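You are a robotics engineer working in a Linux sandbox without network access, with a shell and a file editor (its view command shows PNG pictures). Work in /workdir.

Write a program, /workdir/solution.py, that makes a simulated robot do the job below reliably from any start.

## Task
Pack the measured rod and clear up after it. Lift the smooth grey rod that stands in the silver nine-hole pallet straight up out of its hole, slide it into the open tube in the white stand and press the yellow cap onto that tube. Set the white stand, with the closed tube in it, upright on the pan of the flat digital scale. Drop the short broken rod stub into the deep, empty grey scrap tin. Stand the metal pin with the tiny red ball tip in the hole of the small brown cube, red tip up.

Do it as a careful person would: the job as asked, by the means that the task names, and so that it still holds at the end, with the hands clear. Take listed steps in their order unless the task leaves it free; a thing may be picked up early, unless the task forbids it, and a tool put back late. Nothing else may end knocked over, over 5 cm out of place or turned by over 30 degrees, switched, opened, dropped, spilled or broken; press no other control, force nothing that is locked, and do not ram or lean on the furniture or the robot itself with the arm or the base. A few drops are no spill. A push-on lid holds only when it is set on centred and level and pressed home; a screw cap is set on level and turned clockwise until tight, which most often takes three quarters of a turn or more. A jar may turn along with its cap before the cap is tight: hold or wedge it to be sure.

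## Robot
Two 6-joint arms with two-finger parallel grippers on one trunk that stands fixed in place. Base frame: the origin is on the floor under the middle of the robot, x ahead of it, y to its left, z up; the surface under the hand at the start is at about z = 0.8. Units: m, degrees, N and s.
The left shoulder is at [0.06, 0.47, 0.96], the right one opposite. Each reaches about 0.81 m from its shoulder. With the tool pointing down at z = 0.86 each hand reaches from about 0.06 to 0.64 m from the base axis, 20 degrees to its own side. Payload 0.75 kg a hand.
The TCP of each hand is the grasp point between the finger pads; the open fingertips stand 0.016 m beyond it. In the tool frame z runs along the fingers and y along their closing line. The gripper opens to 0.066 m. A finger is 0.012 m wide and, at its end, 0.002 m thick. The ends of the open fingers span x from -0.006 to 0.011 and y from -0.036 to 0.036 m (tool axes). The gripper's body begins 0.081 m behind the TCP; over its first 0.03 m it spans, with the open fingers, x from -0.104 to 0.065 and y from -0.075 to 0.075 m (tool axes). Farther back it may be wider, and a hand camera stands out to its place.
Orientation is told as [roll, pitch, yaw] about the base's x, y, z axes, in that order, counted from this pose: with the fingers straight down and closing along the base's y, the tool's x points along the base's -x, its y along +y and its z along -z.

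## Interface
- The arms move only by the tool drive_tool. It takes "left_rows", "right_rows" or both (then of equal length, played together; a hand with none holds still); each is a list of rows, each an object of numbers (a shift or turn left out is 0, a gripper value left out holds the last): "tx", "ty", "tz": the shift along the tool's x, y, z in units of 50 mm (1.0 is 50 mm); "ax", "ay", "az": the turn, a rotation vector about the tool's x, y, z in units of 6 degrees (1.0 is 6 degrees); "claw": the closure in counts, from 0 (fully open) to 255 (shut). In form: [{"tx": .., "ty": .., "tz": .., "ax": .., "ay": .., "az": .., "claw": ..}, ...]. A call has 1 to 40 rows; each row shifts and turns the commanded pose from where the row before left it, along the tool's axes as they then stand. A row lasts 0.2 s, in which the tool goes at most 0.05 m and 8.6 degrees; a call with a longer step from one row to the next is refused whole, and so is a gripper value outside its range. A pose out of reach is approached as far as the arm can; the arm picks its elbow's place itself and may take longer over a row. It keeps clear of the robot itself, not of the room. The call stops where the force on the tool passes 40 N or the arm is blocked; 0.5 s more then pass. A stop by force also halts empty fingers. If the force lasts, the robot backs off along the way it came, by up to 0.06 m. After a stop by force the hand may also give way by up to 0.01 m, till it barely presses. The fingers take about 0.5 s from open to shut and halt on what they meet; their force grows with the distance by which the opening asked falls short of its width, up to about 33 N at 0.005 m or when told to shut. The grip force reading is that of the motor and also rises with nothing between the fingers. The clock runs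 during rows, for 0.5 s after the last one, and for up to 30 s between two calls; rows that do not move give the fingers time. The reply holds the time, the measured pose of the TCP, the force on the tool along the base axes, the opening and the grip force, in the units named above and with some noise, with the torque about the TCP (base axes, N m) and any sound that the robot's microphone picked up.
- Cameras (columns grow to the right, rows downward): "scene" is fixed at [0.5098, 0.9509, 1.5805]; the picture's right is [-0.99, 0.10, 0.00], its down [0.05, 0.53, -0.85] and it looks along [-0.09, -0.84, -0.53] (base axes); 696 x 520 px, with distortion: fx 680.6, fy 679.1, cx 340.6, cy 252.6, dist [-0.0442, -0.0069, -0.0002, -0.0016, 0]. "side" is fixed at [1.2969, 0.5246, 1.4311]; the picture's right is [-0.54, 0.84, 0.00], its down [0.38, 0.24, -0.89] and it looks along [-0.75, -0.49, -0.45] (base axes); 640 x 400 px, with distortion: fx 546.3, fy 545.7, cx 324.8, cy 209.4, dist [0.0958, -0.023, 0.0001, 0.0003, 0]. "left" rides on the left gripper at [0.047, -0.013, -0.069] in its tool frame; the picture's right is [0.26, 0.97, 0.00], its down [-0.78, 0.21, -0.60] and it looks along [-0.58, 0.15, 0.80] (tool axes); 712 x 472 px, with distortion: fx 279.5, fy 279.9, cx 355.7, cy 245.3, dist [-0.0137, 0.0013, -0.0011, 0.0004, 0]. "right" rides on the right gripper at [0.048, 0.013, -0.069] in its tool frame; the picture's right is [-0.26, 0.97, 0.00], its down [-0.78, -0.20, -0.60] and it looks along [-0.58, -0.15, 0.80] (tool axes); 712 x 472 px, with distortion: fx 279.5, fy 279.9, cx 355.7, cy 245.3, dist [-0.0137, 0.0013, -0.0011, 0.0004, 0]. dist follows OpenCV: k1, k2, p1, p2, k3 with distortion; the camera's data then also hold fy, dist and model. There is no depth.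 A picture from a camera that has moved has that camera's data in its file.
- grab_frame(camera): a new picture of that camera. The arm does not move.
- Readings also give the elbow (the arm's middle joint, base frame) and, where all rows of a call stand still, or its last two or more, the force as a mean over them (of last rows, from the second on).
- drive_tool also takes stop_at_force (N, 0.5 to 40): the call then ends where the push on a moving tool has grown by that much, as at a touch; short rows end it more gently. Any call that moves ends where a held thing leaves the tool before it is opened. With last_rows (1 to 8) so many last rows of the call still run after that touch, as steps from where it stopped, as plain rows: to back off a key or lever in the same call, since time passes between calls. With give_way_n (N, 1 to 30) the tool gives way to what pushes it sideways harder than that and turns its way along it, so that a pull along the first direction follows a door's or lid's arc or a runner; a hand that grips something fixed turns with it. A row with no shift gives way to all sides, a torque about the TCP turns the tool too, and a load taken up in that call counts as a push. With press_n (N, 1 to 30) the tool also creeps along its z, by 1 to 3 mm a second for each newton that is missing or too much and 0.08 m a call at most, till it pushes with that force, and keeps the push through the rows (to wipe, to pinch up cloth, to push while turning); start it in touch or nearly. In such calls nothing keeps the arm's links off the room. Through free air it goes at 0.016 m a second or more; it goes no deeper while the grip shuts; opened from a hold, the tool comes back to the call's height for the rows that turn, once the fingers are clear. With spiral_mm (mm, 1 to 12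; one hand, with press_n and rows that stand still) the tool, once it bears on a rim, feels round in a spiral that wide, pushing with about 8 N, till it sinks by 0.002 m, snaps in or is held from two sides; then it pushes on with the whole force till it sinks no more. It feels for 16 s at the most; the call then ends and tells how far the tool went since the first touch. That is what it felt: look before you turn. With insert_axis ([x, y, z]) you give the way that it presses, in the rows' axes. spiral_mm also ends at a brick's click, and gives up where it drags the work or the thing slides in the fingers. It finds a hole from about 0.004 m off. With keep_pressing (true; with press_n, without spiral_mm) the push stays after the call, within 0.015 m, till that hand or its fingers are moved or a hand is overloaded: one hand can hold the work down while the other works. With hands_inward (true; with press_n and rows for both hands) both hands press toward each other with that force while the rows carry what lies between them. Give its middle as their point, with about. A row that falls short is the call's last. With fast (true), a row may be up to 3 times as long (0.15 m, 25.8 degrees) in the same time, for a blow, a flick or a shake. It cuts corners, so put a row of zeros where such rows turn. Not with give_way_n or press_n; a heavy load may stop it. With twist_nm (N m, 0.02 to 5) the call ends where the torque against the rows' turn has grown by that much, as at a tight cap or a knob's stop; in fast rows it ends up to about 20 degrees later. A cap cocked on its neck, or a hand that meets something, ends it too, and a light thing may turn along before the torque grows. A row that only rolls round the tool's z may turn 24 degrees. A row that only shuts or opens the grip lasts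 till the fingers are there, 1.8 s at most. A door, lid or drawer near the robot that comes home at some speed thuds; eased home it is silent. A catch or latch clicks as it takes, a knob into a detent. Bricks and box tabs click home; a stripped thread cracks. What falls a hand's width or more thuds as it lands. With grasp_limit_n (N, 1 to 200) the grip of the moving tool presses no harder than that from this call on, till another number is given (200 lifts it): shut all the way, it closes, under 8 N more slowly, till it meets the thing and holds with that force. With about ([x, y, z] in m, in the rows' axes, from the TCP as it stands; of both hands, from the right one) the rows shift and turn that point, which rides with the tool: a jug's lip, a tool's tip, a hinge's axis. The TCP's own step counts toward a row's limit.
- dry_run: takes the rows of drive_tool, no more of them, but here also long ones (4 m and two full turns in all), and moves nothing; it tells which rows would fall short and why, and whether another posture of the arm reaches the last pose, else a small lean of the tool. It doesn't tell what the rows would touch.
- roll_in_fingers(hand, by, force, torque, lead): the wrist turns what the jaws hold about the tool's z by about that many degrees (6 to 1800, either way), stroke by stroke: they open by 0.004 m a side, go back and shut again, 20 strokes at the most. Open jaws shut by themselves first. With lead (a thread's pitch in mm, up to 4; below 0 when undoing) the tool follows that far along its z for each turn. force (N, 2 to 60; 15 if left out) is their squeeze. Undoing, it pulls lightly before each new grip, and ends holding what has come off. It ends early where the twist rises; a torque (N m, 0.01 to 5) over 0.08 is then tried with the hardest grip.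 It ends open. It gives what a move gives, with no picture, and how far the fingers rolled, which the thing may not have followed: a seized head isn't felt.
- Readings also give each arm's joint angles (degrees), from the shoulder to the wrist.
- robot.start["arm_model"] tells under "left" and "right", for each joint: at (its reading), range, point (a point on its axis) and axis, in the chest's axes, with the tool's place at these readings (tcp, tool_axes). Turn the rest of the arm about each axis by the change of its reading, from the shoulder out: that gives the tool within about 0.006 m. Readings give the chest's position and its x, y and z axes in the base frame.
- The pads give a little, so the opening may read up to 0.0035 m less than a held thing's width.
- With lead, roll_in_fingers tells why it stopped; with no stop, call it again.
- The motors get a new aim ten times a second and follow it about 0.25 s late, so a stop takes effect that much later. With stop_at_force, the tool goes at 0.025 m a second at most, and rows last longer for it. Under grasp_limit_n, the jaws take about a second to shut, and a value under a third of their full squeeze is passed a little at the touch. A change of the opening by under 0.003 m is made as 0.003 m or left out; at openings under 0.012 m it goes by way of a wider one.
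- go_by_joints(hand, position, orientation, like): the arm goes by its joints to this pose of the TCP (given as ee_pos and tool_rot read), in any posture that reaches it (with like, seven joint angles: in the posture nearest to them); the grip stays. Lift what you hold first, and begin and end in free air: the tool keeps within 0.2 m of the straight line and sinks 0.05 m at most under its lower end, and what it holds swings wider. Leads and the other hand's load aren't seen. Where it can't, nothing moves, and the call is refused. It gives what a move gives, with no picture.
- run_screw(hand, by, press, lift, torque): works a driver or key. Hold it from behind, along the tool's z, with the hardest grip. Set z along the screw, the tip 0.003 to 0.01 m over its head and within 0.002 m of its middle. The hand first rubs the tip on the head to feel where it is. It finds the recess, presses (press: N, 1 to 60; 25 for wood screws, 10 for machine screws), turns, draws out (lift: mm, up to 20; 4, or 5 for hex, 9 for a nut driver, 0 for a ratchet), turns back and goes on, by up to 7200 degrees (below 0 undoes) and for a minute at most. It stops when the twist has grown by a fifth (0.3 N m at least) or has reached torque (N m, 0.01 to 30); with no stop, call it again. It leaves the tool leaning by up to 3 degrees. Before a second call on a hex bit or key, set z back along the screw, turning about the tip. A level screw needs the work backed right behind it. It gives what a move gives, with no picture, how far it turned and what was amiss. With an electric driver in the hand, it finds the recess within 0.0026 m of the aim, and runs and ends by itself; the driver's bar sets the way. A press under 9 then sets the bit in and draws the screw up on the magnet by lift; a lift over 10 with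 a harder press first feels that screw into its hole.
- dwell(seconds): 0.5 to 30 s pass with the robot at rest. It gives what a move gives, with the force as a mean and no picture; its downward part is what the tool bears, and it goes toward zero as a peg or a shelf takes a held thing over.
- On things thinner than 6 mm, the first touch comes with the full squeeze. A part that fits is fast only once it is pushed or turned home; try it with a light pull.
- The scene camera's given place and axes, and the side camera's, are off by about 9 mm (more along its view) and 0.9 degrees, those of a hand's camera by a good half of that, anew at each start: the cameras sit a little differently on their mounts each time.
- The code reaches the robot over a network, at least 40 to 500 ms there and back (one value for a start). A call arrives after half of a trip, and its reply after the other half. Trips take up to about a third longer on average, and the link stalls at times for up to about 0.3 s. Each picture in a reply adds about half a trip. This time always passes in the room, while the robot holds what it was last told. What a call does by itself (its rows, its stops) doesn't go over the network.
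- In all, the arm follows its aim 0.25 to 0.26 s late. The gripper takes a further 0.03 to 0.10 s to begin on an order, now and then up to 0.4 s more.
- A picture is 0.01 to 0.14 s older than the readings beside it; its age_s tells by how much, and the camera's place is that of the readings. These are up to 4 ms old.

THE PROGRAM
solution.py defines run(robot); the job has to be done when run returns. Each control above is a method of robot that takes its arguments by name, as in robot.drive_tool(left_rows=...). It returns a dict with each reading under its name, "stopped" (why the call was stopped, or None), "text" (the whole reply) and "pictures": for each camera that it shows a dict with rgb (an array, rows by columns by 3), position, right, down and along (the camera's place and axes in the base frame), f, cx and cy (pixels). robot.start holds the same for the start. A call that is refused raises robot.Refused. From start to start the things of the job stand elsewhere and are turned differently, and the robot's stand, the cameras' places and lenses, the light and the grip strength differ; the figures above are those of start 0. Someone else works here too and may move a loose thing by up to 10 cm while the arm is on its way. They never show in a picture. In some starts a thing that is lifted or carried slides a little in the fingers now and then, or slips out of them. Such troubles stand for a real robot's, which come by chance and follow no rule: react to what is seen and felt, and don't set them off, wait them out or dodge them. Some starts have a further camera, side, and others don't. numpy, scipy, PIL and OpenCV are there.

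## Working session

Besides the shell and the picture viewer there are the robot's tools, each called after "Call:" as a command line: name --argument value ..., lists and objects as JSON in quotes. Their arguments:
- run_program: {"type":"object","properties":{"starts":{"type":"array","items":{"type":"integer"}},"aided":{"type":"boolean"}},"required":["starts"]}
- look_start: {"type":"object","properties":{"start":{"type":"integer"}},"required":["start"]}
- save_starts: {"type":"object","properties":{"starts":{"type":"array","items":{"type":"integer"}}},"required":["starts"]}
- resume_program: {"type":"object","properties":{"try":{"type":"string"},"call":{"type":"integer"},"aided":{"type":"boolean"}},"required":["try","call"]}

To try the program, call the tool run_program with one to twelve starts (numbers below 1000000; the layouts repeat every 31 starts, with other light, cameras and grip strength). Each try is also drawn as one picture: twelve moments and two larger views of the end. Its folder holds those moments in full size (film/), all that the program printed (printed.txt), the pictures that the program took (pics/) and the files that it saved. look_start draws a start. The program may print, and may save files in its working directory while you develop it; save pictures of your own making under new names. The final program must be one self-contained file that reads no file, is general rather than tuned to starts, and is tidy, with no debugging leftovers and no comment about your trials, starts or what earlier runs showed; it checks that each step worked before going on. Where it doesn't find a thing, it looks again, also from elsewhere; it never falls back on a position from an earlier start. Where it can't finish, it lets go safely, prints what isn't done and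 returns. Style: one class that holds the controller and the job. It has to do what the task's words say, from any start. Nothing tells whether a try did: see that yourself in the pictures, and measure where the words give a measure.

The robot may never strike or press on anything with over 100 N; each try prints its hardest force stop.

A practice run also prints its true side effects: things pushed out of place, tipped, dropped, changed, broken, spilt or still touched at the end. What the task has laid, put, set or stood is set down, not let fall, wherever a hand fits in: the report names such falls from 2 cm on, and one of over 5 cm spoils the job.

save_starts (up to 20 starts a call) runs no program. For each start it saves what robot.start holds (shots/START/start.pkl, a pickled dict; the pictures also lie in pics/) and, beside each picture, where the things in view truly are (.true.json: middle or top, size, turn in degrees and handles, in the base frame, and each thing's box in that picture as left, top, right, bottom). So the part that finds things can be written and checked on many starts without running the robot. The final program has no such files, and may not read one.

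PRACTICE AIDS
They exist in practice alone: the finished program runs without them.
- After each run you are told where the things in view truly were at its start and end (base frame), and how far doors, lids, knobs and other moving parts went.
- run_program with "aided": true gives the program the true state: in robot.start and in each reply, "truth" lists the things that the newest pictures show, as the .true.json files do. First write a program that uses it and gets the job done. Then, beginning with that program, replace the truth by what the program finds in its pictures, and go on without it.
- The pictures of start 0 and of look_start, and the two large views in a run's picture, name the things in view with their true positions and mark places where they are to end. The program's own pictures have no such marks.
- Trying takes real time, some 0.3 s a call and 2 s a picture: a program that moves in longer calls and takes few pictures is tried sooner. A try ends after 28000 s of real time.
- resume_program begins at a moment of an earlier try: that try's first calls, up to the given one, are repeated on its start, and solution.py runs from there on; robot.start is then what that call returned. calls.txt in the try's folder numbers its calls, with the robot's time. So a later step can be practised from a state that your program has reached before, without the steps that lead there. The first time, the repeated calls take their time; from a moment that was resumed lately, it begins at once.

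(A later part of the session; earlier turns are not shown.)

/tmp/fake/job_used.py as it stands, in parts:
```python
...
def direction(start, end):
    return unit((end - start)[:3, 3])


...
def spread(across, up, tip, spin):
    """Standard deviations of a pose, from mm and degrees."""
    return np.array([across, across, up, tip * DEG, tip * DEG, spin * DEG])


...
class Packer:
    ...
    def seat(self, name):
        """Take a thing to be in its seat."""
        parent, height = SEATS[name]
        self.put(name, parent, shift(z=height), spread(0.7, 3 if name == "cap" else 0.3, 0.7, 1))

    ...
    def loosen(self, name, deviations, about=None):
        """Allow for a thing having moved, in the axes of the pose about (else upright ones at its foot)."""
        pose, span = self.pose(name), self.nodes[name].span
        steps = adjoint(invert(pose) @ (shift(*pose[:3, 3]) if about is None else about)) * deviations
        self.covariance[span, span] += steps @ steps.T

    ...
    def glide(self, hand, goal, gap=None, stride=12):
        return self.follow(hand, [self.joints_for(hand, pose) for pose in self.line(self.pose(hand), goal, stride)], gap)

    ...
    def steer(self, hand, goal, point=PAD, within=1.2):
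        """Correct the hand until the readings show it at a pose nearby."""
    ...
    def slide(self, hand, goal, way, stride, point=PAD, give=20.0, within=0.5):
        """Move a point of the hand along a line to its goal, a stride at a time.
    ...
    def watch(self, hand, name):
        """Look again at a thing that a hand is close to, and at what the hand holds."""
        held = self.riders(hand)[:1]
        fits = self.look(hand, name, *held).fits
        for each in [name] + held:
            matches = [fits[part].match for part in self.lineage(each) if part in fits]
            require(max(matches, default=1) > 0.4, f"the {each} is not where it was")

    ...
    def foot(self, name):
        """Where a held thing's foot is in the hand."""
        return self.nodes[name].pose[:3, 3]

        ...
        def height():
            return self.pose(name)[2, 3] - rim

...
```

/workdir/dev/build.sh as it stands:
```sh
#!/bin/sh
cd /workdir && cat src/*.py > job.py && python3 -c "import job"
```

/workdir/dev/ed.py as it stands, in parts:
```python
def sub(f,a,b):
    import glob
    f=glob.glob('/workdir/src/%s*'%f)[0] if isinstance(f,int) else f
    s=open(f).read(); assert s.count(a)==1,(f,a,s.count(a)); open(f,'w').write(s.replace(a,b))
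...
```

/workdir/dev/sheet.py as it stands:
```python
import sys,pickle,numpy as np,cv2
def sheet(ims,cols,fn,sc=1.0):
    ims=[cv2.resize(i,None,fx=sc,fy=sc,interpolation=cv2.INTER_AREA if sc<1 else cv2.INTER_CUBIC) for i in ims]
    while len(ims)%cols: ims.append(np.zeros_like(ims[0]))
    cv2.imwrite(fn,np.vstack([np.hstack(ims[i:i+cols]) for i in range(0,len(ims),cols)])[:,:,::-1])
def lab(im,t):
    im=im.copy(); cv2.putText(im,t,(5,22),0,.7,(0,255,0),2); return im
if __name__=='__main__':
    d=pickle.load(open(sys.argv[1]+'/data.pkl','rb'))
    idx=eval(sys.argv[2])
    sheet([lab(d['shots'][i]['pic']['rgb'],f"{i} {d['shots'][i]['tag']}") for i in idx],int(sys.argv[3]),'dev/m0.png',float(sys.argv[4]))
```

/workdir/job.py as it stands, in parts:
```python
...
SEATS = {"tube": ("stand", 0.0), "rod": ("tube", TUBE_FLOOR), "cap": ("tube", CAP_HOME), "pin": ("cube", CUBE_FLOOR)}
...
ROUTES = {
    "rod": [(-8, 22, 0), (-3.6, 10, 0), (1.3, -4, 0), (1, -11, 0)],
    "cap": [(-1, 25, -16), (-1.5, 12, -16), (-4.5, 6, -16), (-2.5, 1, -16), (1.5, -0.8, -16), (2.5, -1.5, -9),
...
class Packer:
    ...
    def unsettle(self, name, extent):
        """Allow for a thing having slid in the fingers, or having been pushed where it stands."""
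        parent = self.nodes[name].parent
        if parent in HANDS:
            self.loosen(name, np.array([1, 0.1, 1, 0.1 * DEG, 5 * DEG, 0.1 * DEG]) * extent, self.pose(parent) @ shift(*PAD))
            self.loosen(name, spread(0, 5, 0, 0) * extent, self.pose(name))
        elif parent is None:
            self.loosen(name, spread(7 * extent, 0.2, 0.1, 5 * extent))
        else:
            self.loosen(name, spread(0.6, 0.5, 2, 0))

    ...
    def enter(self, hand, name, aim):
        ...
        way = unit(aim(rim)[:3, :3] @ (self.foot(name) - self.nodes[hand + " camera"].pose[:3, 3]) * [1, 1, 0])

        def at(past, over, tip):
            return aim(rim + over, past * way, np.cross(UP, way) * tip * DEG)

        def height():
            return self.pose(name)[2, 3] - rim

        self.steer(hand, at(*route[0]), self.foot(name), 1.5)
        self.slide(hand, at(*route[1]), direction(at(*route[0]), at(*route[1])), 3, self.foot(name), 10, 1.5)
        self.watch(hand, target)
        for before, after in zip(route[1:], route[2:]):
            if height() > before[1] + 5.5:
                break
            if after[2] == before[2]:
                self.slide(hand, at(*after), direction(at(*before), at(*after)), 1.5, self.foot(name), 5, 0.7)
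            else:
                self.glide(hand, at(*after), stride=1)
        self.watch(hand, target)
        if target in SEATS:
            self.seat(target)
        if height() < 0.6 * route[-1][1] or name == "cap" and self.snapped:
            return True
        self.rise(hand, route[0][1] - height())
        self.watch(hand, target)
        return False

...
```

```bash
cd /workdir/dev; W=200 ./lg 28_69 268 400 '^ *[0-9]+ +\. ' | head -90
```

```text
268 . l 25 [432.1 210.1 202.2] lag [1.0 0.4 -0.8] gap 65.8 Fz -4 
269 PIC 54 l scale 0.99 stand 1.00 tin 0.92!13 
269 > find stub
269 < find True 
269 > stand_pin
269 > plan pin
269 JOINTS plan pin r 12.7 h44 g26 rel70 roll-0 0s
269 > pick pin 8
270 . l 26 [287.1 432.1 274.4] lag [-1.1 -0.2 0.6] gap 65.8 Fz 2 
271 . r 27 [504.8 -212.1 117.2] lag [-0.5 -1.7 -11.6] gap 25.8 Fz 5 
272 PIC 55 r pallet 0.92 scale 0.97 pin 0.84 
272 > steer right
273 . r 2 [505.8 -214.3 102.2] lag [-0.3 -4.0 -12.3] gap 25.8 Fz 6 miss [-0.5 0.3 -0.5] rot [-0.2 0.3 0.1] 
273 > slide right 8
274 . r 1 [506.3 -214.6 97.7] lag [-1.0 -3.8 -12.6] gap 25.8 Fz 4 miss [-0.7 0.8 -7.0] rot [-0.1 0.3 0.1] 
275 . r 3 [505.5 -215.0 91.2] lag [-0.9 -3.3 -11.6] gap 25.8 Fz 6 miss [0.1 0.7 -0.5] rot [-0.0 0.2 0.2] 
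275 < slide 0.5 
276 PIC 56 r pallet 0.89 pin 0.74 
276 > slide right 3
277 . r 1 [505.7 -215.3 88.2] lag [-1.2 -3.6 -12.0] gap 25.8 Fz 6 miss [0.0 1.0 -3.5] rot [-0.1 0.3 0.1] 
278 . r 2 [505.5 -215.5 85.3] lag [-1.3 -2.9 -11.9] gap 25.8 Fz 5 miss [0.3 1.1 -0.6] rot [0.0 0.2 0.1] 
278 < slide 0.6 
278 > slide right 1.5
279 . r 1 [505.6 -215.5 83.0] lag [-1.6 -3.0 -11.4] gap 25.8 Fz 6 miss [0.2 1.1 -5.3] rot [0.1 0.2 0.0] 
280 . r 1 [505.5 -215.9 81.0] lag [-1.7 -2.0 -10.9] gap 25.8 Fz 6 miss [0.5 1.4 -3.3] rot [0.1 0.2 -0.1] 
281 . r 1 [505.2 -216.0 79.6] lag [-1.6 -1.2 -11.0] gap 25.8 Fz 6 miss [0.9 1.3 -1.9] rot [0.2 0.1 -0.1] 
282 . r 1 [505.3 -215.9 79.6] lag [-1.7 -0.4 -12.5] gap 25.6 Fz 5 miss [0.7 1.2 -1.9] rot [0.1 0.1 -0.1] 
283 . r 1 [505.4 -215.9 79.6] lag [-1.9 0.4 -14.0] gap 25.6 Fz 8 miss [0.6 1.3 -1.9] rot [0.2 0.0 -0.2] 
283 < slide 1.9 
284 . r 1 [505.6 -215.6 79.6] lag [0.9 0.5 5.2] gap 25.7 Fz -0 
285 . r 0 [505.5 -214.8 79.7] lag [1.0 -0.2 5.1] gap 8.7 Fz -0 
286 PIC 57 r pallet 0.88 pin 0.53 | pin in hand [42.6 -0.0 26.4] ax [70.2 0.0]
286 > slide right 7
287 . r 1 [505.3 -215.1 83.7] lag [2.7 1.0 16.3] gap 9.9 Fz -9 miss [0.2 -0.0 6.1] rot [-0.0 0.0 -0.2] 
288 . r 3 [505.8 -214.4 88.1] lag [2.3 0.4 16.8] gap 8.6 Fz -9 miss [-0.6 -0.3 1.7] rot [-0.1 0.1 -0.2] 
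288 < slide 1.7 
288 < pick right 
288 JOINTS pick pin [ 36 45 55 -16 92 -53]
289 . r 35 [414.1 -129.8 129.5] lag [-1.2 -2.6 -10.9] gap 8.7 Fz 5 
290 PIC 58 r pallet 0.65 pin 0.25 | pin in hand [42.6 -0.0 26.5] ax [70.2 0.0]
290 > relocate cube
290 > confirm cube
291 . r 22 [388.4 -162.8 173.1] lag [2.0 -0.6 3.3] gap 8.5 Fz -7 
292 PIC 59 r pallet 0.90 scale 0.92 tin 0.88 pin 0.20 cube 0.93 | pin in hand [42.6 -0.0 26.5] ax [70.2 0.0]
292 < confirm True
293 . r 22 [414.1 -129.8 129.1] lag [-0.2 -0.7 -5.6] gap 8.5 Fz 2 
293 > enter right pin
293 > steer right 1.5
294 . r 4 [412.8 -134.2 107.1] lag [1.5 -1.5 9.6] gap 8.5 Fz -5 miss [1.8 -1.0 3.7] rot [-0.5 0.3 0.0] 
295 . r 1 [415.1 -133.3 111.9] lag [1.6 -0.8 9.8] gap 8.5 Fz -5 miss [-0.5 0.4 -1.2] rot [0.3 -0.2 0.0] 
295 > slide right 3 10 1.5
296 . r 1 [416.5 -134.9 109.8] lag [0.5 -2.5 -0.3] gap 8.5 Fz -0 miss [-3.0 -4.6 -10.1] rot [0.2 -0.4 0.1] 
297 . r 2 [417.4 -135.7 108.2] lag [0.0 -2.8 -1.5] gap 8.5 Fz 0 miss [-2.8 -3.5 -8.5] rot [0.3 -0.5 0.0] 
298 . r 2 [417.2 -136.9 106.1] lag [0.4 -2.9 -2.3] gap 8.5 Fz 0 miss [-1.6 -3.2 -6.4] rot [0.2 -0.5 0.0] 
299 . r 2 [417.2 -137.9 104.1] lag [1.1 -3.0 -3.0] gap 8.5 Fz 1 miss [-0.9 -2.6 -4.4] rot [0.2 -0.6 -0.1] 
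300 . r 2 [418.7 -139.1 102.3] lag [0.7 -3.0 -3.7] gap 8.5 Fz 2 miss [-0.8 -0.9 -2.7] rot [0.3 -0.8 -0.2] 
301 . r 2 [419.7 -140.1 101.3] lag [0.1 -3.0 -4.8] gap 8.5 Fz 2 miss [-0.5 0.4 -1.7] rot [0.3 -0.9 -0.3] 
301 < slide 1.3 
302 PIC 60 r pallet 0.83 cube 0.96 pin 0.23 | pin in hand [42.6 -0.0 26.4] ax [70.3 0.0]
302 SETBACK the pin is not where it was.
302 > stand_pin
303 . r 7 [414.6 -130.1 129.3] lag [-0.6 -2.1 -8.7] gap 8.5 Fz 3 
304 PIC 61 r pallet 0.69 pin 0.23 | pin in hand [42.6 -0.0 26.4] ax [70.3 0.0]
304 > relocate cube
304 > confirm cube
305 . r 22 [388.4 -162.1 173.0] lag [1.4 -1.7 2.6] gap 8.5 Fz -3 
306 PIC 62 r pallet 0.89 scale 0.92 tin 0.89 pin 0.17 cube 0.93 | pin in hand [42.6 -0.0 26.4] ax [70.3 0.0]
306 < confirm True
307 . r 22 [414.0 -130.1 128.6] lag [-0.3 -0.4 -6.6] gap 8.5 Fz 2 
307 > enter right pin
307 > steer right 1.5
308 . r 4 [413.3 -133.7 107.2] lag [1.0 -2.1 9.9] gap 8.5 Fz -6 miss [1.0 -0.7 3.5] rot [-0.1 0.3 0.2] 
309 . r 1 [414.3 -133.8 110.3] lag [1.9 -0.4 13.0] gap 8.5 Fz -9 miss [0.6 -0.0 0.4] rot [0.1 0.1 0.3] 
309 > slide right 3 10 1.5
310 . r 1 [415.5 -134.3 110.0] lag [0.9 -3.5 -0.8] gap 8.5 Fz 0 miss [-3.4 -5.4 -10.3] rot [0.2 -0.1 -0.5] 
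311 . r 2 [415.5 -136.2 107.0] lag [1.4 -3.0 -0.5] gap 8.5 Fz 0 miss [-1.7 -4.5 -7.3] rot [0.1 -0.1 -0.4] 
312 . r 2 [416.6 -137.0 105.8] lag [1.4 -3.3 -1.8] gap 8.5 Fz 1 miss [-1.6 -3.3 -6.2] rot [0.2 -0.3 -0.5] 
313 . r 2 [417.7 -138.3 103.9] lag [1.1 -3.3 -2.5] gap 8.5 Fz 2 miss [-1.2 -1.7 -4.3] rot [0.1 -0.3 -0.7] 
314 . r 2 [418.5 -139.9 102.1] lag [0.9 -2.9 -3.4] gap 8.5 Fz 1 miss [-0.2 -0.2 -2.5] rot [0.2 -0.3 -0.7] 
315 . r 1 [418.6 -139.8 101.8] lag [1.1 -3.4 -4.9] gap 8.5 Fz 1 miss [-0.4 -0.2 -2.2] rot [0.2 -0.3 -0.8] 
316 . r 1 [418.5 -140.6 99.9] lag [1.3 -3.1 -4.6] gap 8.5 Fz 2 miss [0.2 0.1 -0.3] rot [0.3 -0.4 -0.9] 
316 < slide 0.1 
317 PIC 63 r pallet 0.82 cube 0.94 pin 0.24 | pin in hand [42.6 -0.0 26.4] ax [70.3 0.0]
317 SETBACK the pin is not where it was.
317 > stand_pin
318 . r 7 [413.2 -129.6 129.2] lag [1.0 -3.4 -7.6] gap 8.5 Fz 2 
319 PIC 64 r pallet 0.69 pin 0.17 | pin in hand [42.6 -0.0 26.5] ax [70.3 0.0]
319 > relocate cube
319 > confirm cube
320 . r 22 [387.8 -162.5 173.5] lag [2.3 -0.8 1.5] gap 8.5 Fz -1 
```

```bash
cd /workdir/dev; W=200 ./lg 28_69 331 400 | grep -v ' \. [rl] ' | head -50; ./py show.py "28_69:56,57,58,60" 2 1 >/dev/null
```

```text
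331 PIC 66 r pallet 0.85 cube 0.95 pin 0.26 | pin in hand [42.6 -0.0 26.5] ax [70.3 0.0]
331 SETBACK the pin is not where it was.
333 > steer right
334 > slide right 5
336 < slide 1.0 
336 > slide right 2
340 < slide 18.4 
340 > release right pin 50
344 PIC 67 r scale 0.97 cube 0.92 pin 0.93 
344 > stand_pin
344 > plan pin
344 JOINTS plan pin r 6.1 h44 g26 rel50 roll0 0s
344 > pick pin 8
346 PIC 68 r scale 0.86 cube 0.97 pin 0.74 
346 > steer right
347 > slide right 8
349 < slide -1.2 
350 PIC 69 r cube 1.00 pin 0.78 
350 > slide right 3
352 < slide -1.5 
352 > slide right 1.5
356 < slide 2.1 
359 PIC 70 r pin 0.51 | pin in hand [33.3 0.0 42.0] ax [50.0 0.0]
359 > slide right 7
361 < slide 0.8 
361 < pick right 
361 JOINTS pick pin [ 62 40 87 -53 47 -82]
364 PIC 71 r pallet 0.91 cube 0.94 pin 0.69 | pin in hand [33.1 0.0 42.3] ax [49.7 -0.1]
364 > enter right pin
364 > steer right 1.5
365 > slide right 3 10 1.5
371 < slide 0.0 
372 PIC 72 r cube 0.95 pin 0.58 | pin in hand [33.1 0.0 42.3] ax [49.7 -0.1]
372 > slide right 1.5 5 0.7
380 < slide -0.1 
380 > slide right 1.5 5 0.7
385 < slide 0.1 
386 > slide right 1.5 5 0.7
391 < slide 0.5 
392 PIC 73 r cube 0.97 pin 0.66 | pin in hand [33.1 0.1 42.3] ax [49.6 -0.1]
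392 < enter True 
392 JOINTS enter pin [ 61 41 76 -48 85 119]
392 > slide right 5
396 < slide 0.9 
396 > release right pin 45
400 PIC 74 r pallet 0.82 cube 0.98 pin 0.53 
400 > relocate pin
400 > confirm pin
```

View /workdir/dev/m0.png

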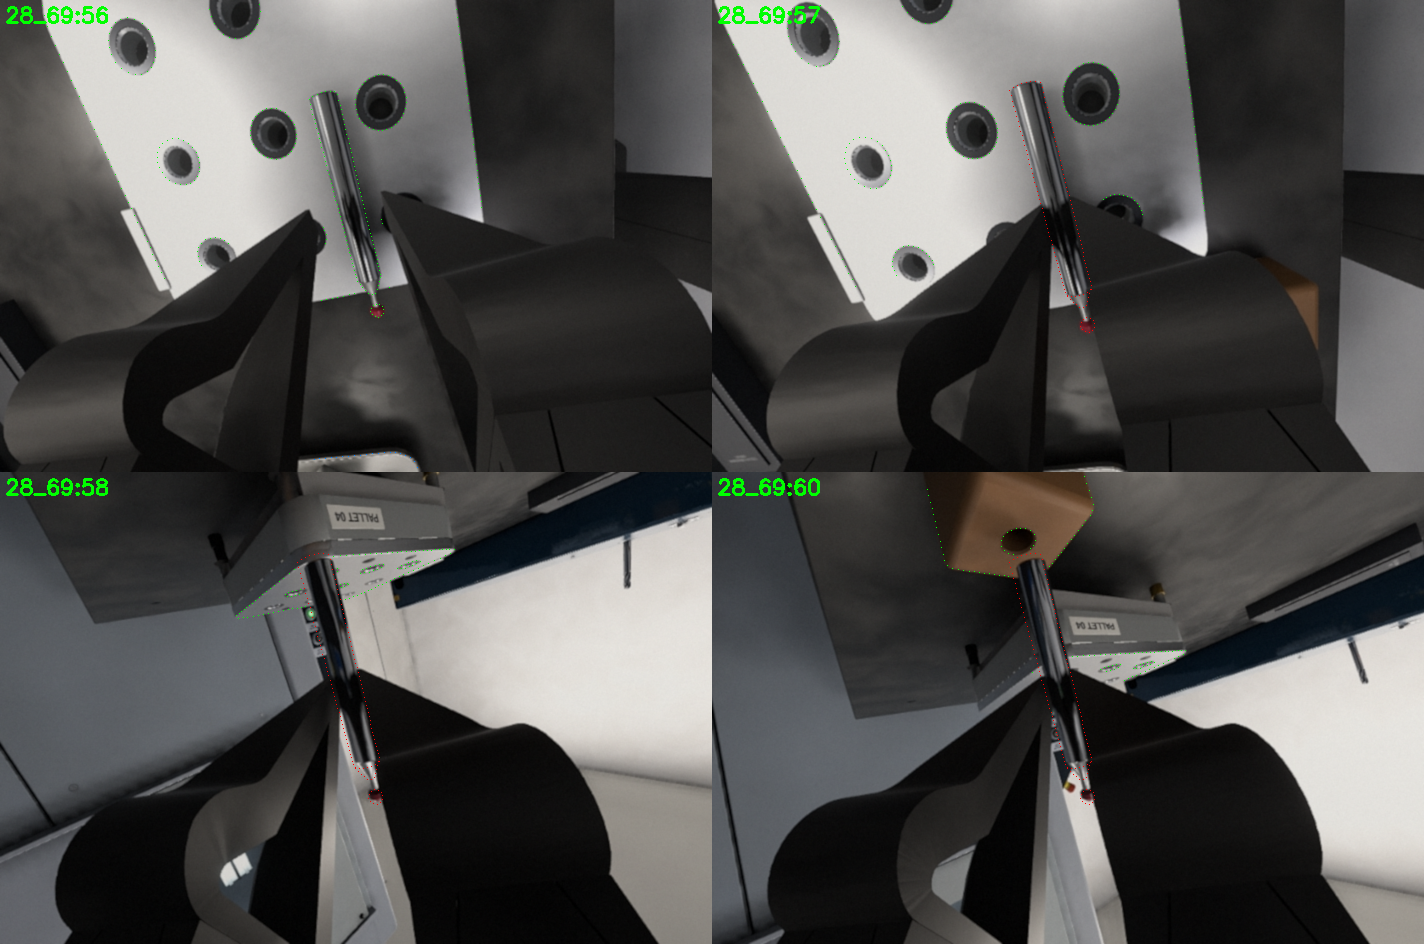

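```bash
cd /workdir/dev; ./py show.py "28_69:57,58,60,70,72" 5 3 280,60,410,350 >/dev/null; cat ../src/30_vision.py
```

```text
# ---------------------------------------------------------------- pictures

GAMMA = 2.2
LINEAR = np.linspace(0, 1, 256, dtype=np.float32) ** GAMMA
MATCH = 0.6
FIT_SLACK = np.diag(spread(0.4, 0.4, 0.3, 0.3) ** 2)


def soft(rgb):
    return cv2.GaussianBlur(rgb.astype(np.float32), (0, 0), 1.1)


def slope_right(rgb):
    return cv2.Sobel(soft(rgb), cv2.CV_32F, 1, 0, scale=1 / 8)


def slope_down(rgb):
    return cv2.Sobel(soft(rgb), cv2.CV_32F, 0, 1, scale=1 / 8)


def linear_light(rgb):
    return cv2.GaussianBlur(cv2.LUT(rgb, LINEAR), (0, 0), 0.6)


def develop(shot):
    """A picture with its grain and its lens."""
    rgb = np.ascontiguousarray(shot["rgb"], np.uint8)
    return Record(rgb=rgb, grain=1.5 + 3 * np.median(np.abs(slope_right(rgb))), size=np.array(rgb.shape[1::-1]),
                  focal=np.array([shot["f"], shot["fy"]]), centre=np.array([shot["cx"], shot["cy"]]),
                  distortion=shot["dist"][:4])


def project(picture, points):
    """The pixels of points given in the camera's axes."""
    x, y = np.moveaxis(points[..., :2] / np.maximum(points[..., 2:], 1), -1, 0)
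    k1, k2, p1, p2 = picture.distortion
    square = np.minimum(x * x + y * y, 4)
    gain = 1 + square * (k1 + k2 * square) + 2 * (square < 4) * (p1 * y + p2 * x)
    return np.stack([x * gain + p2 * square, y * gain + p1 * square], -1) * picture.focal + picture.centre


def sample(picture, layer, pixels):
    """A layer (a filter) of a picture at a table of pixels; only the part around them is worked out."""
    flat = np.clip(pixels.reshape(-1, 2), 0, picture.size - 1).astype(np.float32)
    left, top, width, height = cv2.boundingRect(flat)
    corner = np.maximum([left - 6, top - 6], 0)
    part = layer(picture.rgb[corner[1]:top + height + 7, corner[0]:left + width + 7])
    return cv2.remap(part, (flat - corner.astype(np.float32)).reshape(pixels.shape), None, cv2.INTER_LINEAR)


def crosses(planes, rays):
    """Which of the rays from the origin pass through a convex body."""
    rates = planes[:, :3] @ rays.T + 1e-9
    reach = planes[:, 3:] / rates
    return np.where(rates < 0, reach, 0).max(0, initial=0) < np.where(rates > 0, reach, 1).min(0, initial=1)


def in_sight(picture, points, blockers):
    """Which points lie in the picture and behind no blocker: a convex body, with its mouth if it is hollow."""
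    pixels = project(picture, points)
    seen = (points[:, 2] > 20) & (pixels > 4).all(1) & (pixels < picture.size - 5).all(1)
    for body, *mouths in blockers:
        rays = points[seen] - 2 * unit(points[seen])
        seen[seen] = np.any([~crosses(body, rays)] + [crosses(mouth, rays) for mouth in mouths], axis=0)
    return seen


def outline(thing, view, spacing):
    """Marks on a thing's outlines, spacing (an angle) apart, for its pose view in the camera's axes.

    A mark is a row of point, tangent (both in the thing's axes), tint and group.
    """
    marks = [np.zeros((0, 10))]
    for part in thing.parts:
        seen = carry(view, part.points)
        ahead = seen[:, 2] > 10
        if ahead.mean() < 0.4:
            continue
        if part.planes is not None:
            flat = (1000 * seen[ahead, :2] / seen[ahead, 2:]).astype(np.float32)
            ring = part.points[ahead][cv2.convexHull(flat, returnPoints=False)[:, 0]]
        elif not part.facing:
            ring = part.points[::-1]
        elif -part.facing * view[:3, 2] @ seen[0] * np.ptp(part.points[:, 0]) > 0.7 * spacing * length(seen[0]) ** 2:
            ring = part.points[::-part.facing]
        else:
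            continue
        ring = np.vstack([ring, ring[:1]])
        run = np.r_[0, np.cumsum(length(np.diff(unit(carry(view, ring)), axis=0)))]
        count = int(np.clip(run[-1] / spacing, 12, 200))
        stops = (np.arange(count) + 0.5) * run[-1] / count
        points = np.stack([np.interp(stops, run, column) for column in ring.T], 1)
        tangents = unit(np.diff(ring, axis=0)[np.searchsorted(run, stops) - 1])
        rows = np.c_[points, tangents, np.tile([*part.tint, part.group], (count, 1))]
        if part is thing.parts[0] and thing.width < 30:
            rows[np.abs(tangents[:, 2]) < 0.7, 9] = 2
        near = ((invert(view)[:2, 3] - points[:, :2]) * points[:, :2]).sum(1) > 0
        marks.append(rows[near if part.rim else points[:, 2] >= part.above])
    return np.vstack(marks)


def worth(marks):
    """Weights for marks, such that small groups are not drowned by large ones."""
    groups = marks[:, 9].astype(int)
    weights = 1 / np.sqrt(np.bincount(groups)[groups])
    return weights / weights.sum()


def lay(picture, marks, view):
    """The marks' pixels, their outward normals, and how far a step of the thing moves them along these."""
    points = carry(view, marks[:, :3])
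    pixels = project(picture, points)
    along = unit(project(picture, carry(view, marks[:, :3] + 0.01 * marks[:, 3:6])) - pixels)
    normals = along[:, ::-1] * [1, -1]
    across = normals * picture.focal / points[:, 2:]
    pull = np.c_[across, -(across * points[:, :2]).sum(1) / points[:, 2]] @ view[:3, :3]
    return pixels, normals, np.c_[pull, np.cross(marks[:, :3], pull)]


def contrast(marks, falls):
    """The strength of each mark's kind of edge, from the colours' outward falls (mark, place, colour)."""
    tints = marks[:, None, 6:9]
    return np.where(tints.any(2), (falls * tints).sum(2), np.sqrt((falls ** 2).mean(2)))


def gradients(picture, marks, pixels, normals):
    """The strength of each mark's kind of edge at pixels (mark, place), across the outline and along it."""
    right, down = (sample(picture, slope, pixels) for slope in (slope_right, slope_down))
    x, y = normals.astype(np.float32).T[:, :, None, None]
    return contrast(marks, -right * x - down * y).clip(0), np.abs(contrast(marks, right * y - down * x))


def scan(picture, marks, believed, doubt):
    """Try a grid of poses along the ways in which doubt moves the marks most, and give the best one."""
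    marks = marks[::1 + len(marks) // 100]
    pixels, normals, _ = lay(picture, marks, believed)
    ways = np.linalg.cholesky(doubt).T
    moves = 100 * np.array([project(picture, carry(believed @ from_step(way / 100), marks[:, :3])) - pixels
                            for way in ways])
    mixes, sizes, _ = np.linalg.svd(moves.reshape(6, -1) / np.sqrt(len(marks)), full_matrices=False)
    counts = np.minimum((sizes[:3] * [2, 2, 1]).astype(int), [28, 28, 3])
    ticks = [3 * np.arange(-count, count + 1) / max(count, 1) for count in counts]
    trials = grid(*ticks) @ mixes[:, :3].T
    across, along = gradients(picture, marks, pixels[:, None] + trials @ moves.transpose(1, 0, 2), normals)
    score = worth(marks) @ (across ** 2 / (across ** 2 + 4 * along ** 2 + picture.grain ** 2))
    return believed @ from_step(trials[np.argmax(score * (1 - length(trials) ** 2 / 80))] @ ways)


def edges(picture, marks, pixels, normals, reach):
    """For each mark: how far out its edge lies, how clear it is (0 to 1), and how much brighter inside."""
    ticks = np.arange(-np.ceil(reach) - 1, np.ceil(reach) + 1.1, 0.5)
    lines = pixels[:, None] + ticks[:, None] * normals[:, None]
    beside = (normals[:, ::-1] * [1, -1])[:, None]
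    light = sum(sample(picture, linear_light, lines + side * beside) for side in (-1, 0, 1)) / 3
    to_grey = 255 / GAMMA * (light.mean((1, 2), keepdims=True) + 1e-3) ** (1 / GAMMA - 1)
    strength = contrast(marks, (light[:, :-2] - light[:, 2:]) * to_grey)
    inner, middle, outer = strength[:, :-2], strength[:, 1:-1], strength[:, 2:]
    peaks = (middle >= inner) & (middle > outer) & (middle > picture.grain)
    best = (peaks * np.sqrt(np.abs(middle)) * np.exp(-0.8 * (ticks[2:-2] / reach) ** 2)).argmax(1)
    at = np.arange(len(marks)), best
    found = peaks.any(1)
    offsets = ticks[best + 2] + (inner[at] - outer[at]) / np.minimum(inner[at] - 2 * middle[at] + outer[at], -1e-6) / 4
    within, without = light[:, :-4][at].mean(1), light[:, 4:][at].mean(1)
    return found * offsets, found * np.clip(middle[at] / 15, 0, 1), (within - without) / (within + without + 1e-3)


def fit_outline(picture, thing, marks, view, believed, doubt):
    """Move a thing from the pose view until its marks lie on edges; doubt is the covariance of believed.

    Gives the pose, what the edges alone tell of it (weight and pull), and the share of marks matched.
    A seventh unknown takes up the glare that makes bright things look larger.
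    """
    prior = np.zeros((7, 7))
    prior[:6, :6], prior[6, 6] = np.linalg.inv(doubt), 1 / 0.4 ** 2
    slopes = lay(picture, marks, view)[2]
    widest = np.sqrt(((slopes @ doubt) * slopes).sum(1).max())
    trust = min(1, 25 / len(marks)) / thing.blur ** 2
    for reach in np.r_[np.geomspace(np.clip(widest, 3, 7), 2, 4), 2]:
        pixels, normals, slopes = lay(picture, marks, view)
        offsets, clear, glare = edges(picture, marks, pixels, normals, reach)
        slopes = np.c_[slopes, glare]
        back = np.r_[to_step(invert(view) @ believed), 0]
        step = np.zeros(7)
        for width in (0.6, 0.4, 0.3, 0.3):
            weighted = slopes.T * trust * clear / (1 + ((offsets - slopes @ step) / (width * reach)) ** 2)
            weight, pull = weighted @ slopes, weighted @ offsets
            step = np.linalg.solve(weight + prior, pull + prior @ back)
        last, view = view, view @ from_step(step[:6])
    across, along = gradients(picture, marks, (pixels + offsets[:, None] * normals)[:, None], normals)
    near = np.abs(offsets - slopes @ step) < 0.8 + thing.slack * length(slopes[:, :3])
    groups = marks[:, 9].astype(int)
    counts = np.bincount(groups)
    shares = np.bincount(groups, near & (clear > 0) & (across > 1.5 * along)[:, 0]) / np.maximum(counts, 1)
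    leak = weight[:6, 6] / (weight[6, 6] + prior[6, 6])
    surprise = back @ prior @ back
    return Record(view=last, weight=weight[:6, :6] - np.outer(leak, weight[6, :6]), pull=pull[:6] - leak * pull[6],
                  match=np.average(shares, weights=np.minimum(counts, 12)) * (surprise < 40), surprise=surprise)


def edge_map(picture, points, tint):
    """Unexplained edges at a grid of points (camera's axes), as complex numbers that hold twice their direction."""
    pixels = project(picture, points).astype(np.float32)
    colours = sample(picture, soft, pixels)
    if tint.min() < 0 < tint.max():
        colours = (colours @ tint)[..., None]
    along_x, along_y = np.gradient(colours, axis=(0, 1))
    slopes = along_x + 1j * along_y
    unexplained = cv2.remap(picture.unexplained, pixels, None, cv2.INTER_NEAREST)
    return unexplained * (slopes ** 2).mean(2) / ((np.abs(slopes) ** 2).mean(2) + picture.grain ** 2)


def best_places(fields, layers, cell, marks, yaws):
    """Where marks seen from above best fit the edge maps of their layers: rows of score, cell indices and yaw."""
    size = [fft.next_fast_len(side) for side in fields[0].shape]
    spectra = fft.fft2(np.array(fields, np.complex64), size)
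    points, normals = (marks[:, 0] + 1j * marks[:, 1]) / cell, marks[:, 4] - 1j * marks[:, 3]
    best, best_yaw = np.zeros(size, np.float32), np.zeros(size)
    for yaw in yaws:
        turned = np.rint(points * np.exp(1j * yaw))
        template = np.zeros_like(spectra)
        np.add.at(template, (layers, turned.real.astype(int), turned.imag.astype(int)),
                  worth(marks) * (normals * np.exp(1j * yaw)) ** 2)
        score = fft.ifft2((spectra * fft.fft2(template).conj()).sum(0)).real
        best_yaw[score > best] = yaw
        best = np.maximum(best, score)
    rows, columns = np.nonzero((best == cv2.dilate(best, np.ones((9, 9)))) & (best > 0.05))
    places = np.c_[best[rows, columns], rows, columns, best_yaw[rows, columns]]
    return places[np.argsort(-places[:, 0])[:60]]
```

View /workdir/dev/m0.png

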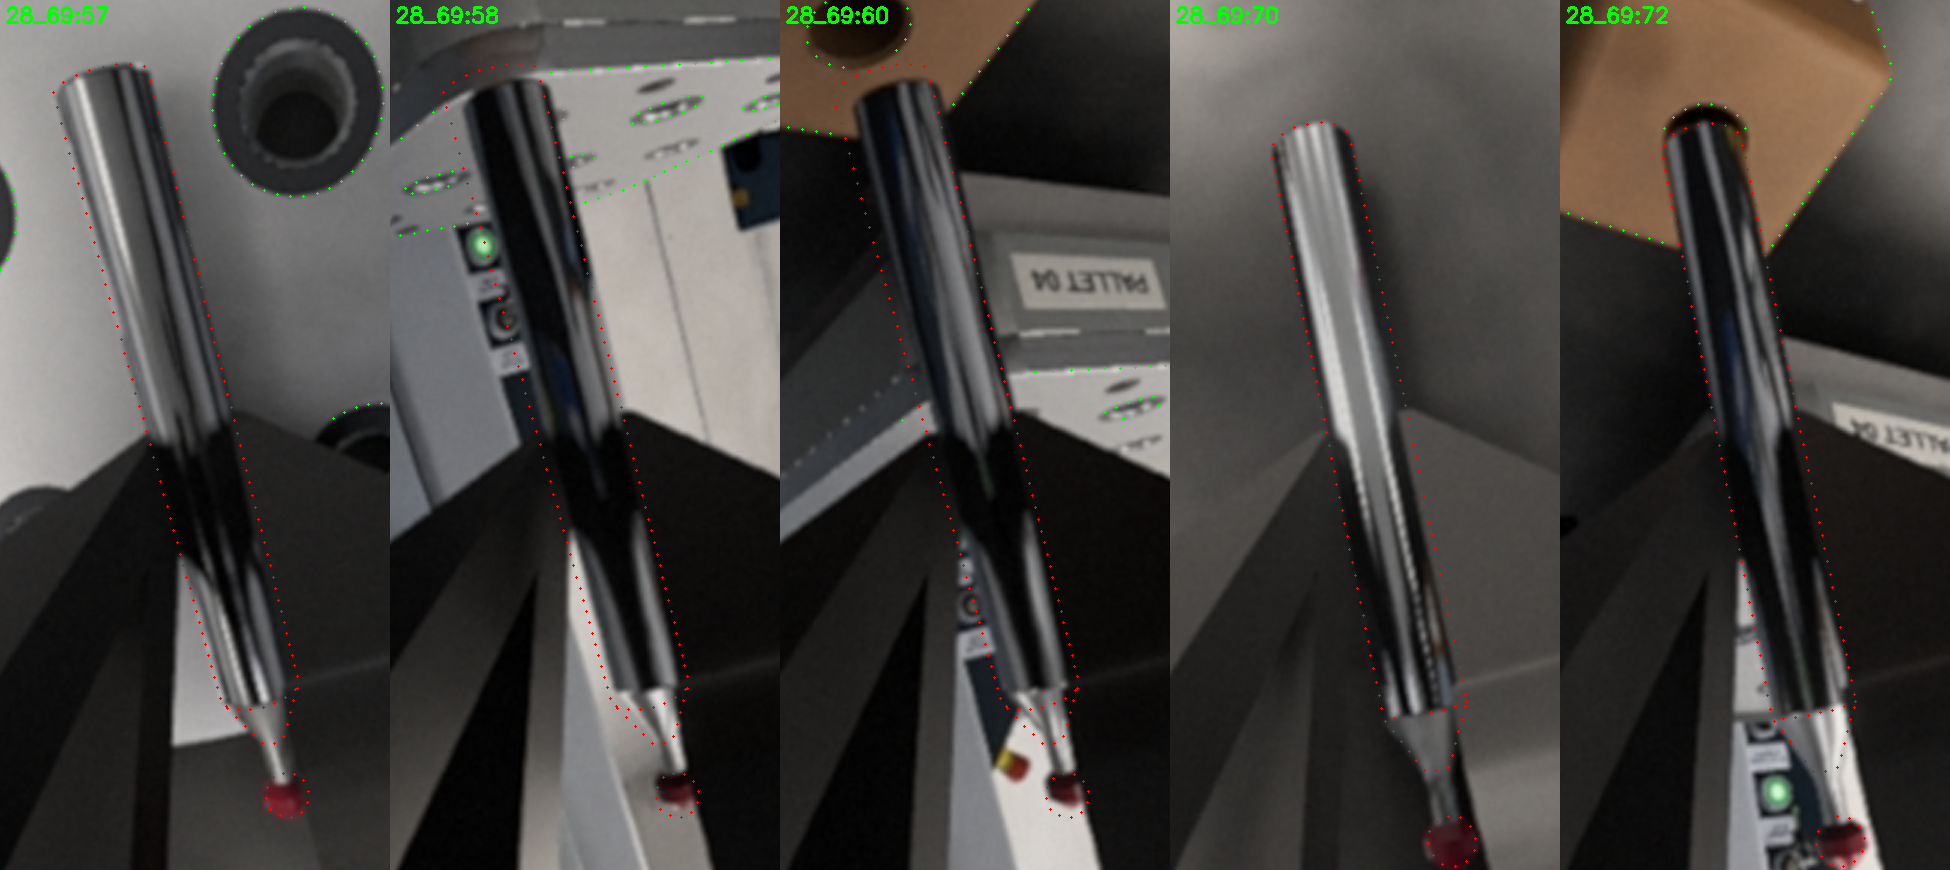

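```bash
cd /workdir/dev; cat ed.py; cat > /tmp/e.py <<'EOF'
from ed import *
sub(60,'''        self.steer(hand, at(*route[0]), self.foot(name), 1.5)
        self.slide(hand, at(*route[1]), direction(at(*route[0]), at(*route[1])), 3, self.foot(name), 10, 1.5)
        self.watch(hand, target)
        for before, after in zip(route[1:], route[2:]):
            if height() > before[1] + 5.5:
                break
            if after[2] == before[2]:
                self.slide(hand, at(*after), direction(at(*before), at(*after)), 1.5, self.foot(name), 5, 0.7)
            else:
                self.glide(hand, at(*after), stride=1)
        self.watch(hand, target)
        if target in SEATS:
            self.seat(target)
        if height() < 0.6 * route[-1][1] or name == "cap" and self.snapped:
            return True
''','''        self.steer(hand, at(*route[0]), self.foot(name), 1.5)
        self.slide(hand, at(*route[1]), direction(at(*route[0]), at(*route[1])), 3, self.foot(name), 10, 1.5)
        self.watch(hand, target)
        for before, after in zip(route[1:], route[2:]):
            if height() > before[1] + 5.5:
                break
            if after[2] == before[2]:
                self.slide(hand, at(*after), direction(at(*before), at(*after)), 1.5, self.foot(name), 5, 0.7)
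            else:
                self.glide(hand, at(*after), stride=1)
            if name == "cap" and self.snapped:
                return True
        self.watch(hand, target)
        if target in SEATS:
            self.seat(target)
        if height() < 0.6 * route[-1][1]:
            return True
''')
sub(40,'self.loosen(name, spread(0.6, 0.5, 2, 0))','self.loosen(name, spread(0.6, 0.5, 2, 0) * extent)')
sub(40,'"rod": [(-8, 22, 0), (-3.6, 10, 0), (1.3, -4, 0), (1, -11, 0)],','"rod": [(-7, 22, 0), (-2.6, 10, 0), (2.3, -4, 0), (1.2, -11, 0)],')
EOF
PYTHONPATH=. ./py /tmp/e.py; ./build.sh; ALL=1 ./py ent.py rod 24 28 2>&1 | tail -40
```

```text
def sub(f,a,b):
    import glob
    f=glob.glob('/workdir/src/%s*'%f)[0] if isinstance(f,int) else f
    s=open(f).read(); assert s.count(a)==1,(f,a,s.count(a)); open(f,'w').write(s.replace(a,b))
def method(name,text,after=None):
    "replace (or add after another) a def in src"
    import glob,re
    for f in sorted(glob.glob('/workdir/src/*.py')):
        s=open(f).read(); m=re.search(r'^( *)def %s\(.*?\n(?=\n+(?:\1|)[^ \n]|\n*\Z)'%(after or name),s,re.S|re.M)
        if m:
            text=text.strip('\n')+'\n' if text else ''
            gap='\n' if m.group(1) else '\n\n'
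            new=s[:m.end()]+gap+text+s[m.end():] if after else s[:m.start()]+text+s[m.end()+(0 if text else len(gap)):]
            open(f,'w').write(new); return
    raise KeyError(after or name)
Traceback (most recent call last):
  File "/workdir/dev/ent.py", line 25, in <module>
    R=np.array(rows,float); R=np.c_[R,R[:,1:3]+R[:,3:5]]
                                      ~^^^^^^^
IndexError: too many indices for array: array is 1-dimensional, but 2 were indexed
```

```bash
cd /workdir/dev; cat ent.py; ALL=1 ./py ent.py rod 024 028 2>&1 | tail -42
```

```text
"entries: where the foot is when it reaches the rim (model and truth): ent.py name runs..."
from show import *
import re,os
name=sys.argv[1]; tgt=TARGETS[name]; rim=SHAPES[tgt].top; rows=[]
for r in sys.argv[2:]:
  for d in sorted(glob.glob('/workdir/runs/%s_*'%r)):
    if not os.path.exists(d+'/calls.pkl'): continue
    run='%d_%s'%(int(r),d.split('start')[1]); L=open(d+'/log.txt').read().split('\n'); C={n:x for n,k,a,x in pickle.load(open(d+'/calls.pkl','rb'))['calls']}
    for i,l in enumerate(L):
        if re.search(r'> enter \w+ '+name,l):
            hand=l.split()[3]; pics=[]; ok=None
            for m in L[i+1:]:
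                if ' PIC ' in m: pics.append((int(m.split()[0]),int(m.split()[2])))
                if '< enter' in m or 'SETBACK' in m: ok='True' in m; break
            if len(pics)<2: continue
            P,_=load(run,pics[0][1]); way=unit((P.pose(name)-P.pose(hand+' camera'))[:3,3]*[1,1,0]); B=np.array([way,np.cross(UP,way),UP]); T=[];E=[]
            for n in range(pics[0][0]-1,pics[1][0]):
                if n not in C: continue
                P.reply=C[n]; P.assume({hand:P.joints(hand)}); t=true_centres(C[n].get('truth')); T.append(B@(P.pose(name)[:3,3]-P.top(tgt)))
                if name in t and tgt in t and T[-1][2]>1.5: E.append(B@((t[name]-t[tgt])-(centre(P,name)-centre(P,tgt))))
            T=np.array(T); e=np.mean(E,0) if E else np.zeros(3); k=np.argmax(T[:,2]+e[2]<0.6); k=k or len(T)-1
            f=np.clip((T[k-1,2]+e[2])/(T[k-1,2]-T[k,2]+1e-6),0,1); at=T[k-1]+f*(T[k]-T[k-1])
            rows.append([ok,*at[:2],*e]); 
            if not ok or os.environ.get('ALL'): print(run,pics[0][0],'+' if ok else '-','model at rim %.1f %.1f'%tuple(at[:2]),'err %.1f %.1f %.1f'%tuple(e),'sum %.1f %.1f'%tuple(at[:2]+e[:2]))
R=np.array(rows,float); R=np.c_[R,R[:,1:3]+R[:,3:5]]
for s in (1,0): print(s,(R[:,0]==s).sum(),R[R[:,0]==s,1:].mean(0).round(2),R[R[:,0]==s,1:].std(0).round(2))
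24_40 68 + model at rim -0.2 -0.1 err -0.6 -0.0 -0.3 sum -0.8 -0.2
24_41 70 + model at rim -3.9 1.1 err 0.3 -0.3 0.2 sum -3.6 0.8
24_42 67 + model at rim -1.7 -0.3 err 0.5 0.2 0.0 sum -1.2 -0.1
24_43 67 + model at rim -1.3 -0.0 err -0.2 -0.4 -0.5 sum -1.5 -0.5
24_44 70 - model at rim -2.4 -1.0 err -0.6 -0.3 0.3 sum -3.1 -1.3
24_44 100 + model at rim -3.5 -1.7 err -1.8 0.0 0.1 sum -5.4 -1.7
24_45 70 + model at rim -3.3 0.6 err -0.3 -0.7 -0.1 sum -3.7 -0.2
24_46 71 + model at rim -1.9 0.1 err 0.5 -0.4 -1.1 sum -1.4 -0.3
24_47 68 - model at rim -1.2 -0.6 err -0.3 -0.6 -0.5 sum -1.5 -1.2
24_47 99 - model at rim -2.0 -0.5 err -0.2 -0.3 -0.5 sum -2.2 -0.9
24_47 131 + model at rim -1.1 -0.8 err 0.2 -0.1 -0.4 sum -0.9 -0.9
24_48 68 + model at rim -0.2 0.2 err -0.7 -0.5 -0.1 sum -1.0 -0.3
24_49 70 + model at rim -3.0 0.8 err 0.8 -0.3 -0.1 sum -2.2 0.4
28_52 68 - model at rim -1.4 -1.5 err -0.3 -0.5 -0.1 sum -1.7 -1.9
28_52 103 - model at rim -1.0 -0.5 err -1.8 0.2 -0.1 sum -2.7 -0.4
28_52 141 + model at rim -2.6 -1.1 err -0.7 0.0 0.2 sum -3.3 -1.0
28_53 67 + model at rim -2.1 0.2 err -0.8 -0.7 -0.2 sum -2.9 -0.4
28_54 70 + model at rim 0.0 -0.6 err -0.5 -0.1 0.3 sum -0.5 -0.7
28_55 72 + model at rim -0.4 -0.1 err 0.1 -0.2 0.2 sum -0.4 -0.3
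28_56 68 - model at rim -2.7 -0.9 err -0.7 -0.7 -0.1 sum -3.4 -1.5
28_56 100 - model at rim 0.6 0.2 err 0.9 -0.4 -0.1 sum 1.5 -0.3
28_56 139 + model at rim -0.2 -0.2 err 0.3 -0.2 0.7 sum 0.1 -0.4
28_57 70 - model at rim -2.7 -1.2 err 0.5 -0.2 -0.3 sum -2.2 -1.4
28_57 108 - model at rim -1.5 -0.5 err -0.6 -0.6 0.0 sum -2.1 -1.1
28_57 136 + model at rim -0.9 -0.3 err -0.2 0.1 0.1 sum -1.1 -0.2
28_58 67 + model at rim -0.5 0.6 err -0.4 -0.6 -0.2 sum -0.9 -0.1
28_59 68 + model at rim -2.1 -0.9 err -0.2 -0.1 0.1 sum -2.3 -1.0
28_60 70 + model at rim -0.2 0.2 err -0.6 -0.4 -0.3 sum -0.8 -0.2
28_61 69 + model at rim -1.6 -0.3 err 0.3 -0.2 -1.0 sum -1.3 -0.5
28_62 69 + model at rim -2.1 -0.3 err -0.0 -0.1 -0.2 sum -2.1 -0.4
28_69 73 - model at rim -0.7 -0.3 err -0.4 -0.4 0.2 sum -1.1 -0.7
28_69 113 - model at rim -4.8 -0.8 err -1.1 -0.1 -0.0 sum -5.9 -1.0
28_69 123 + model at rim -2.5 -0.6 err -1.0 0.5 0.5 sum -3.4 -0.1
1 22 [-1.62 -0.16 -0.23 -0.21 -0.09 -1.85 -0.37] [1.17 0.63 0.59 0.29 0.41 1.33 0.5 ]
0 11 [-1.8  -0.7  -0.41 -0.36 -0.12 -2.2  -1.07] [1.34 0.43 0.68 0.23 0.24 1.71 0.49]
```

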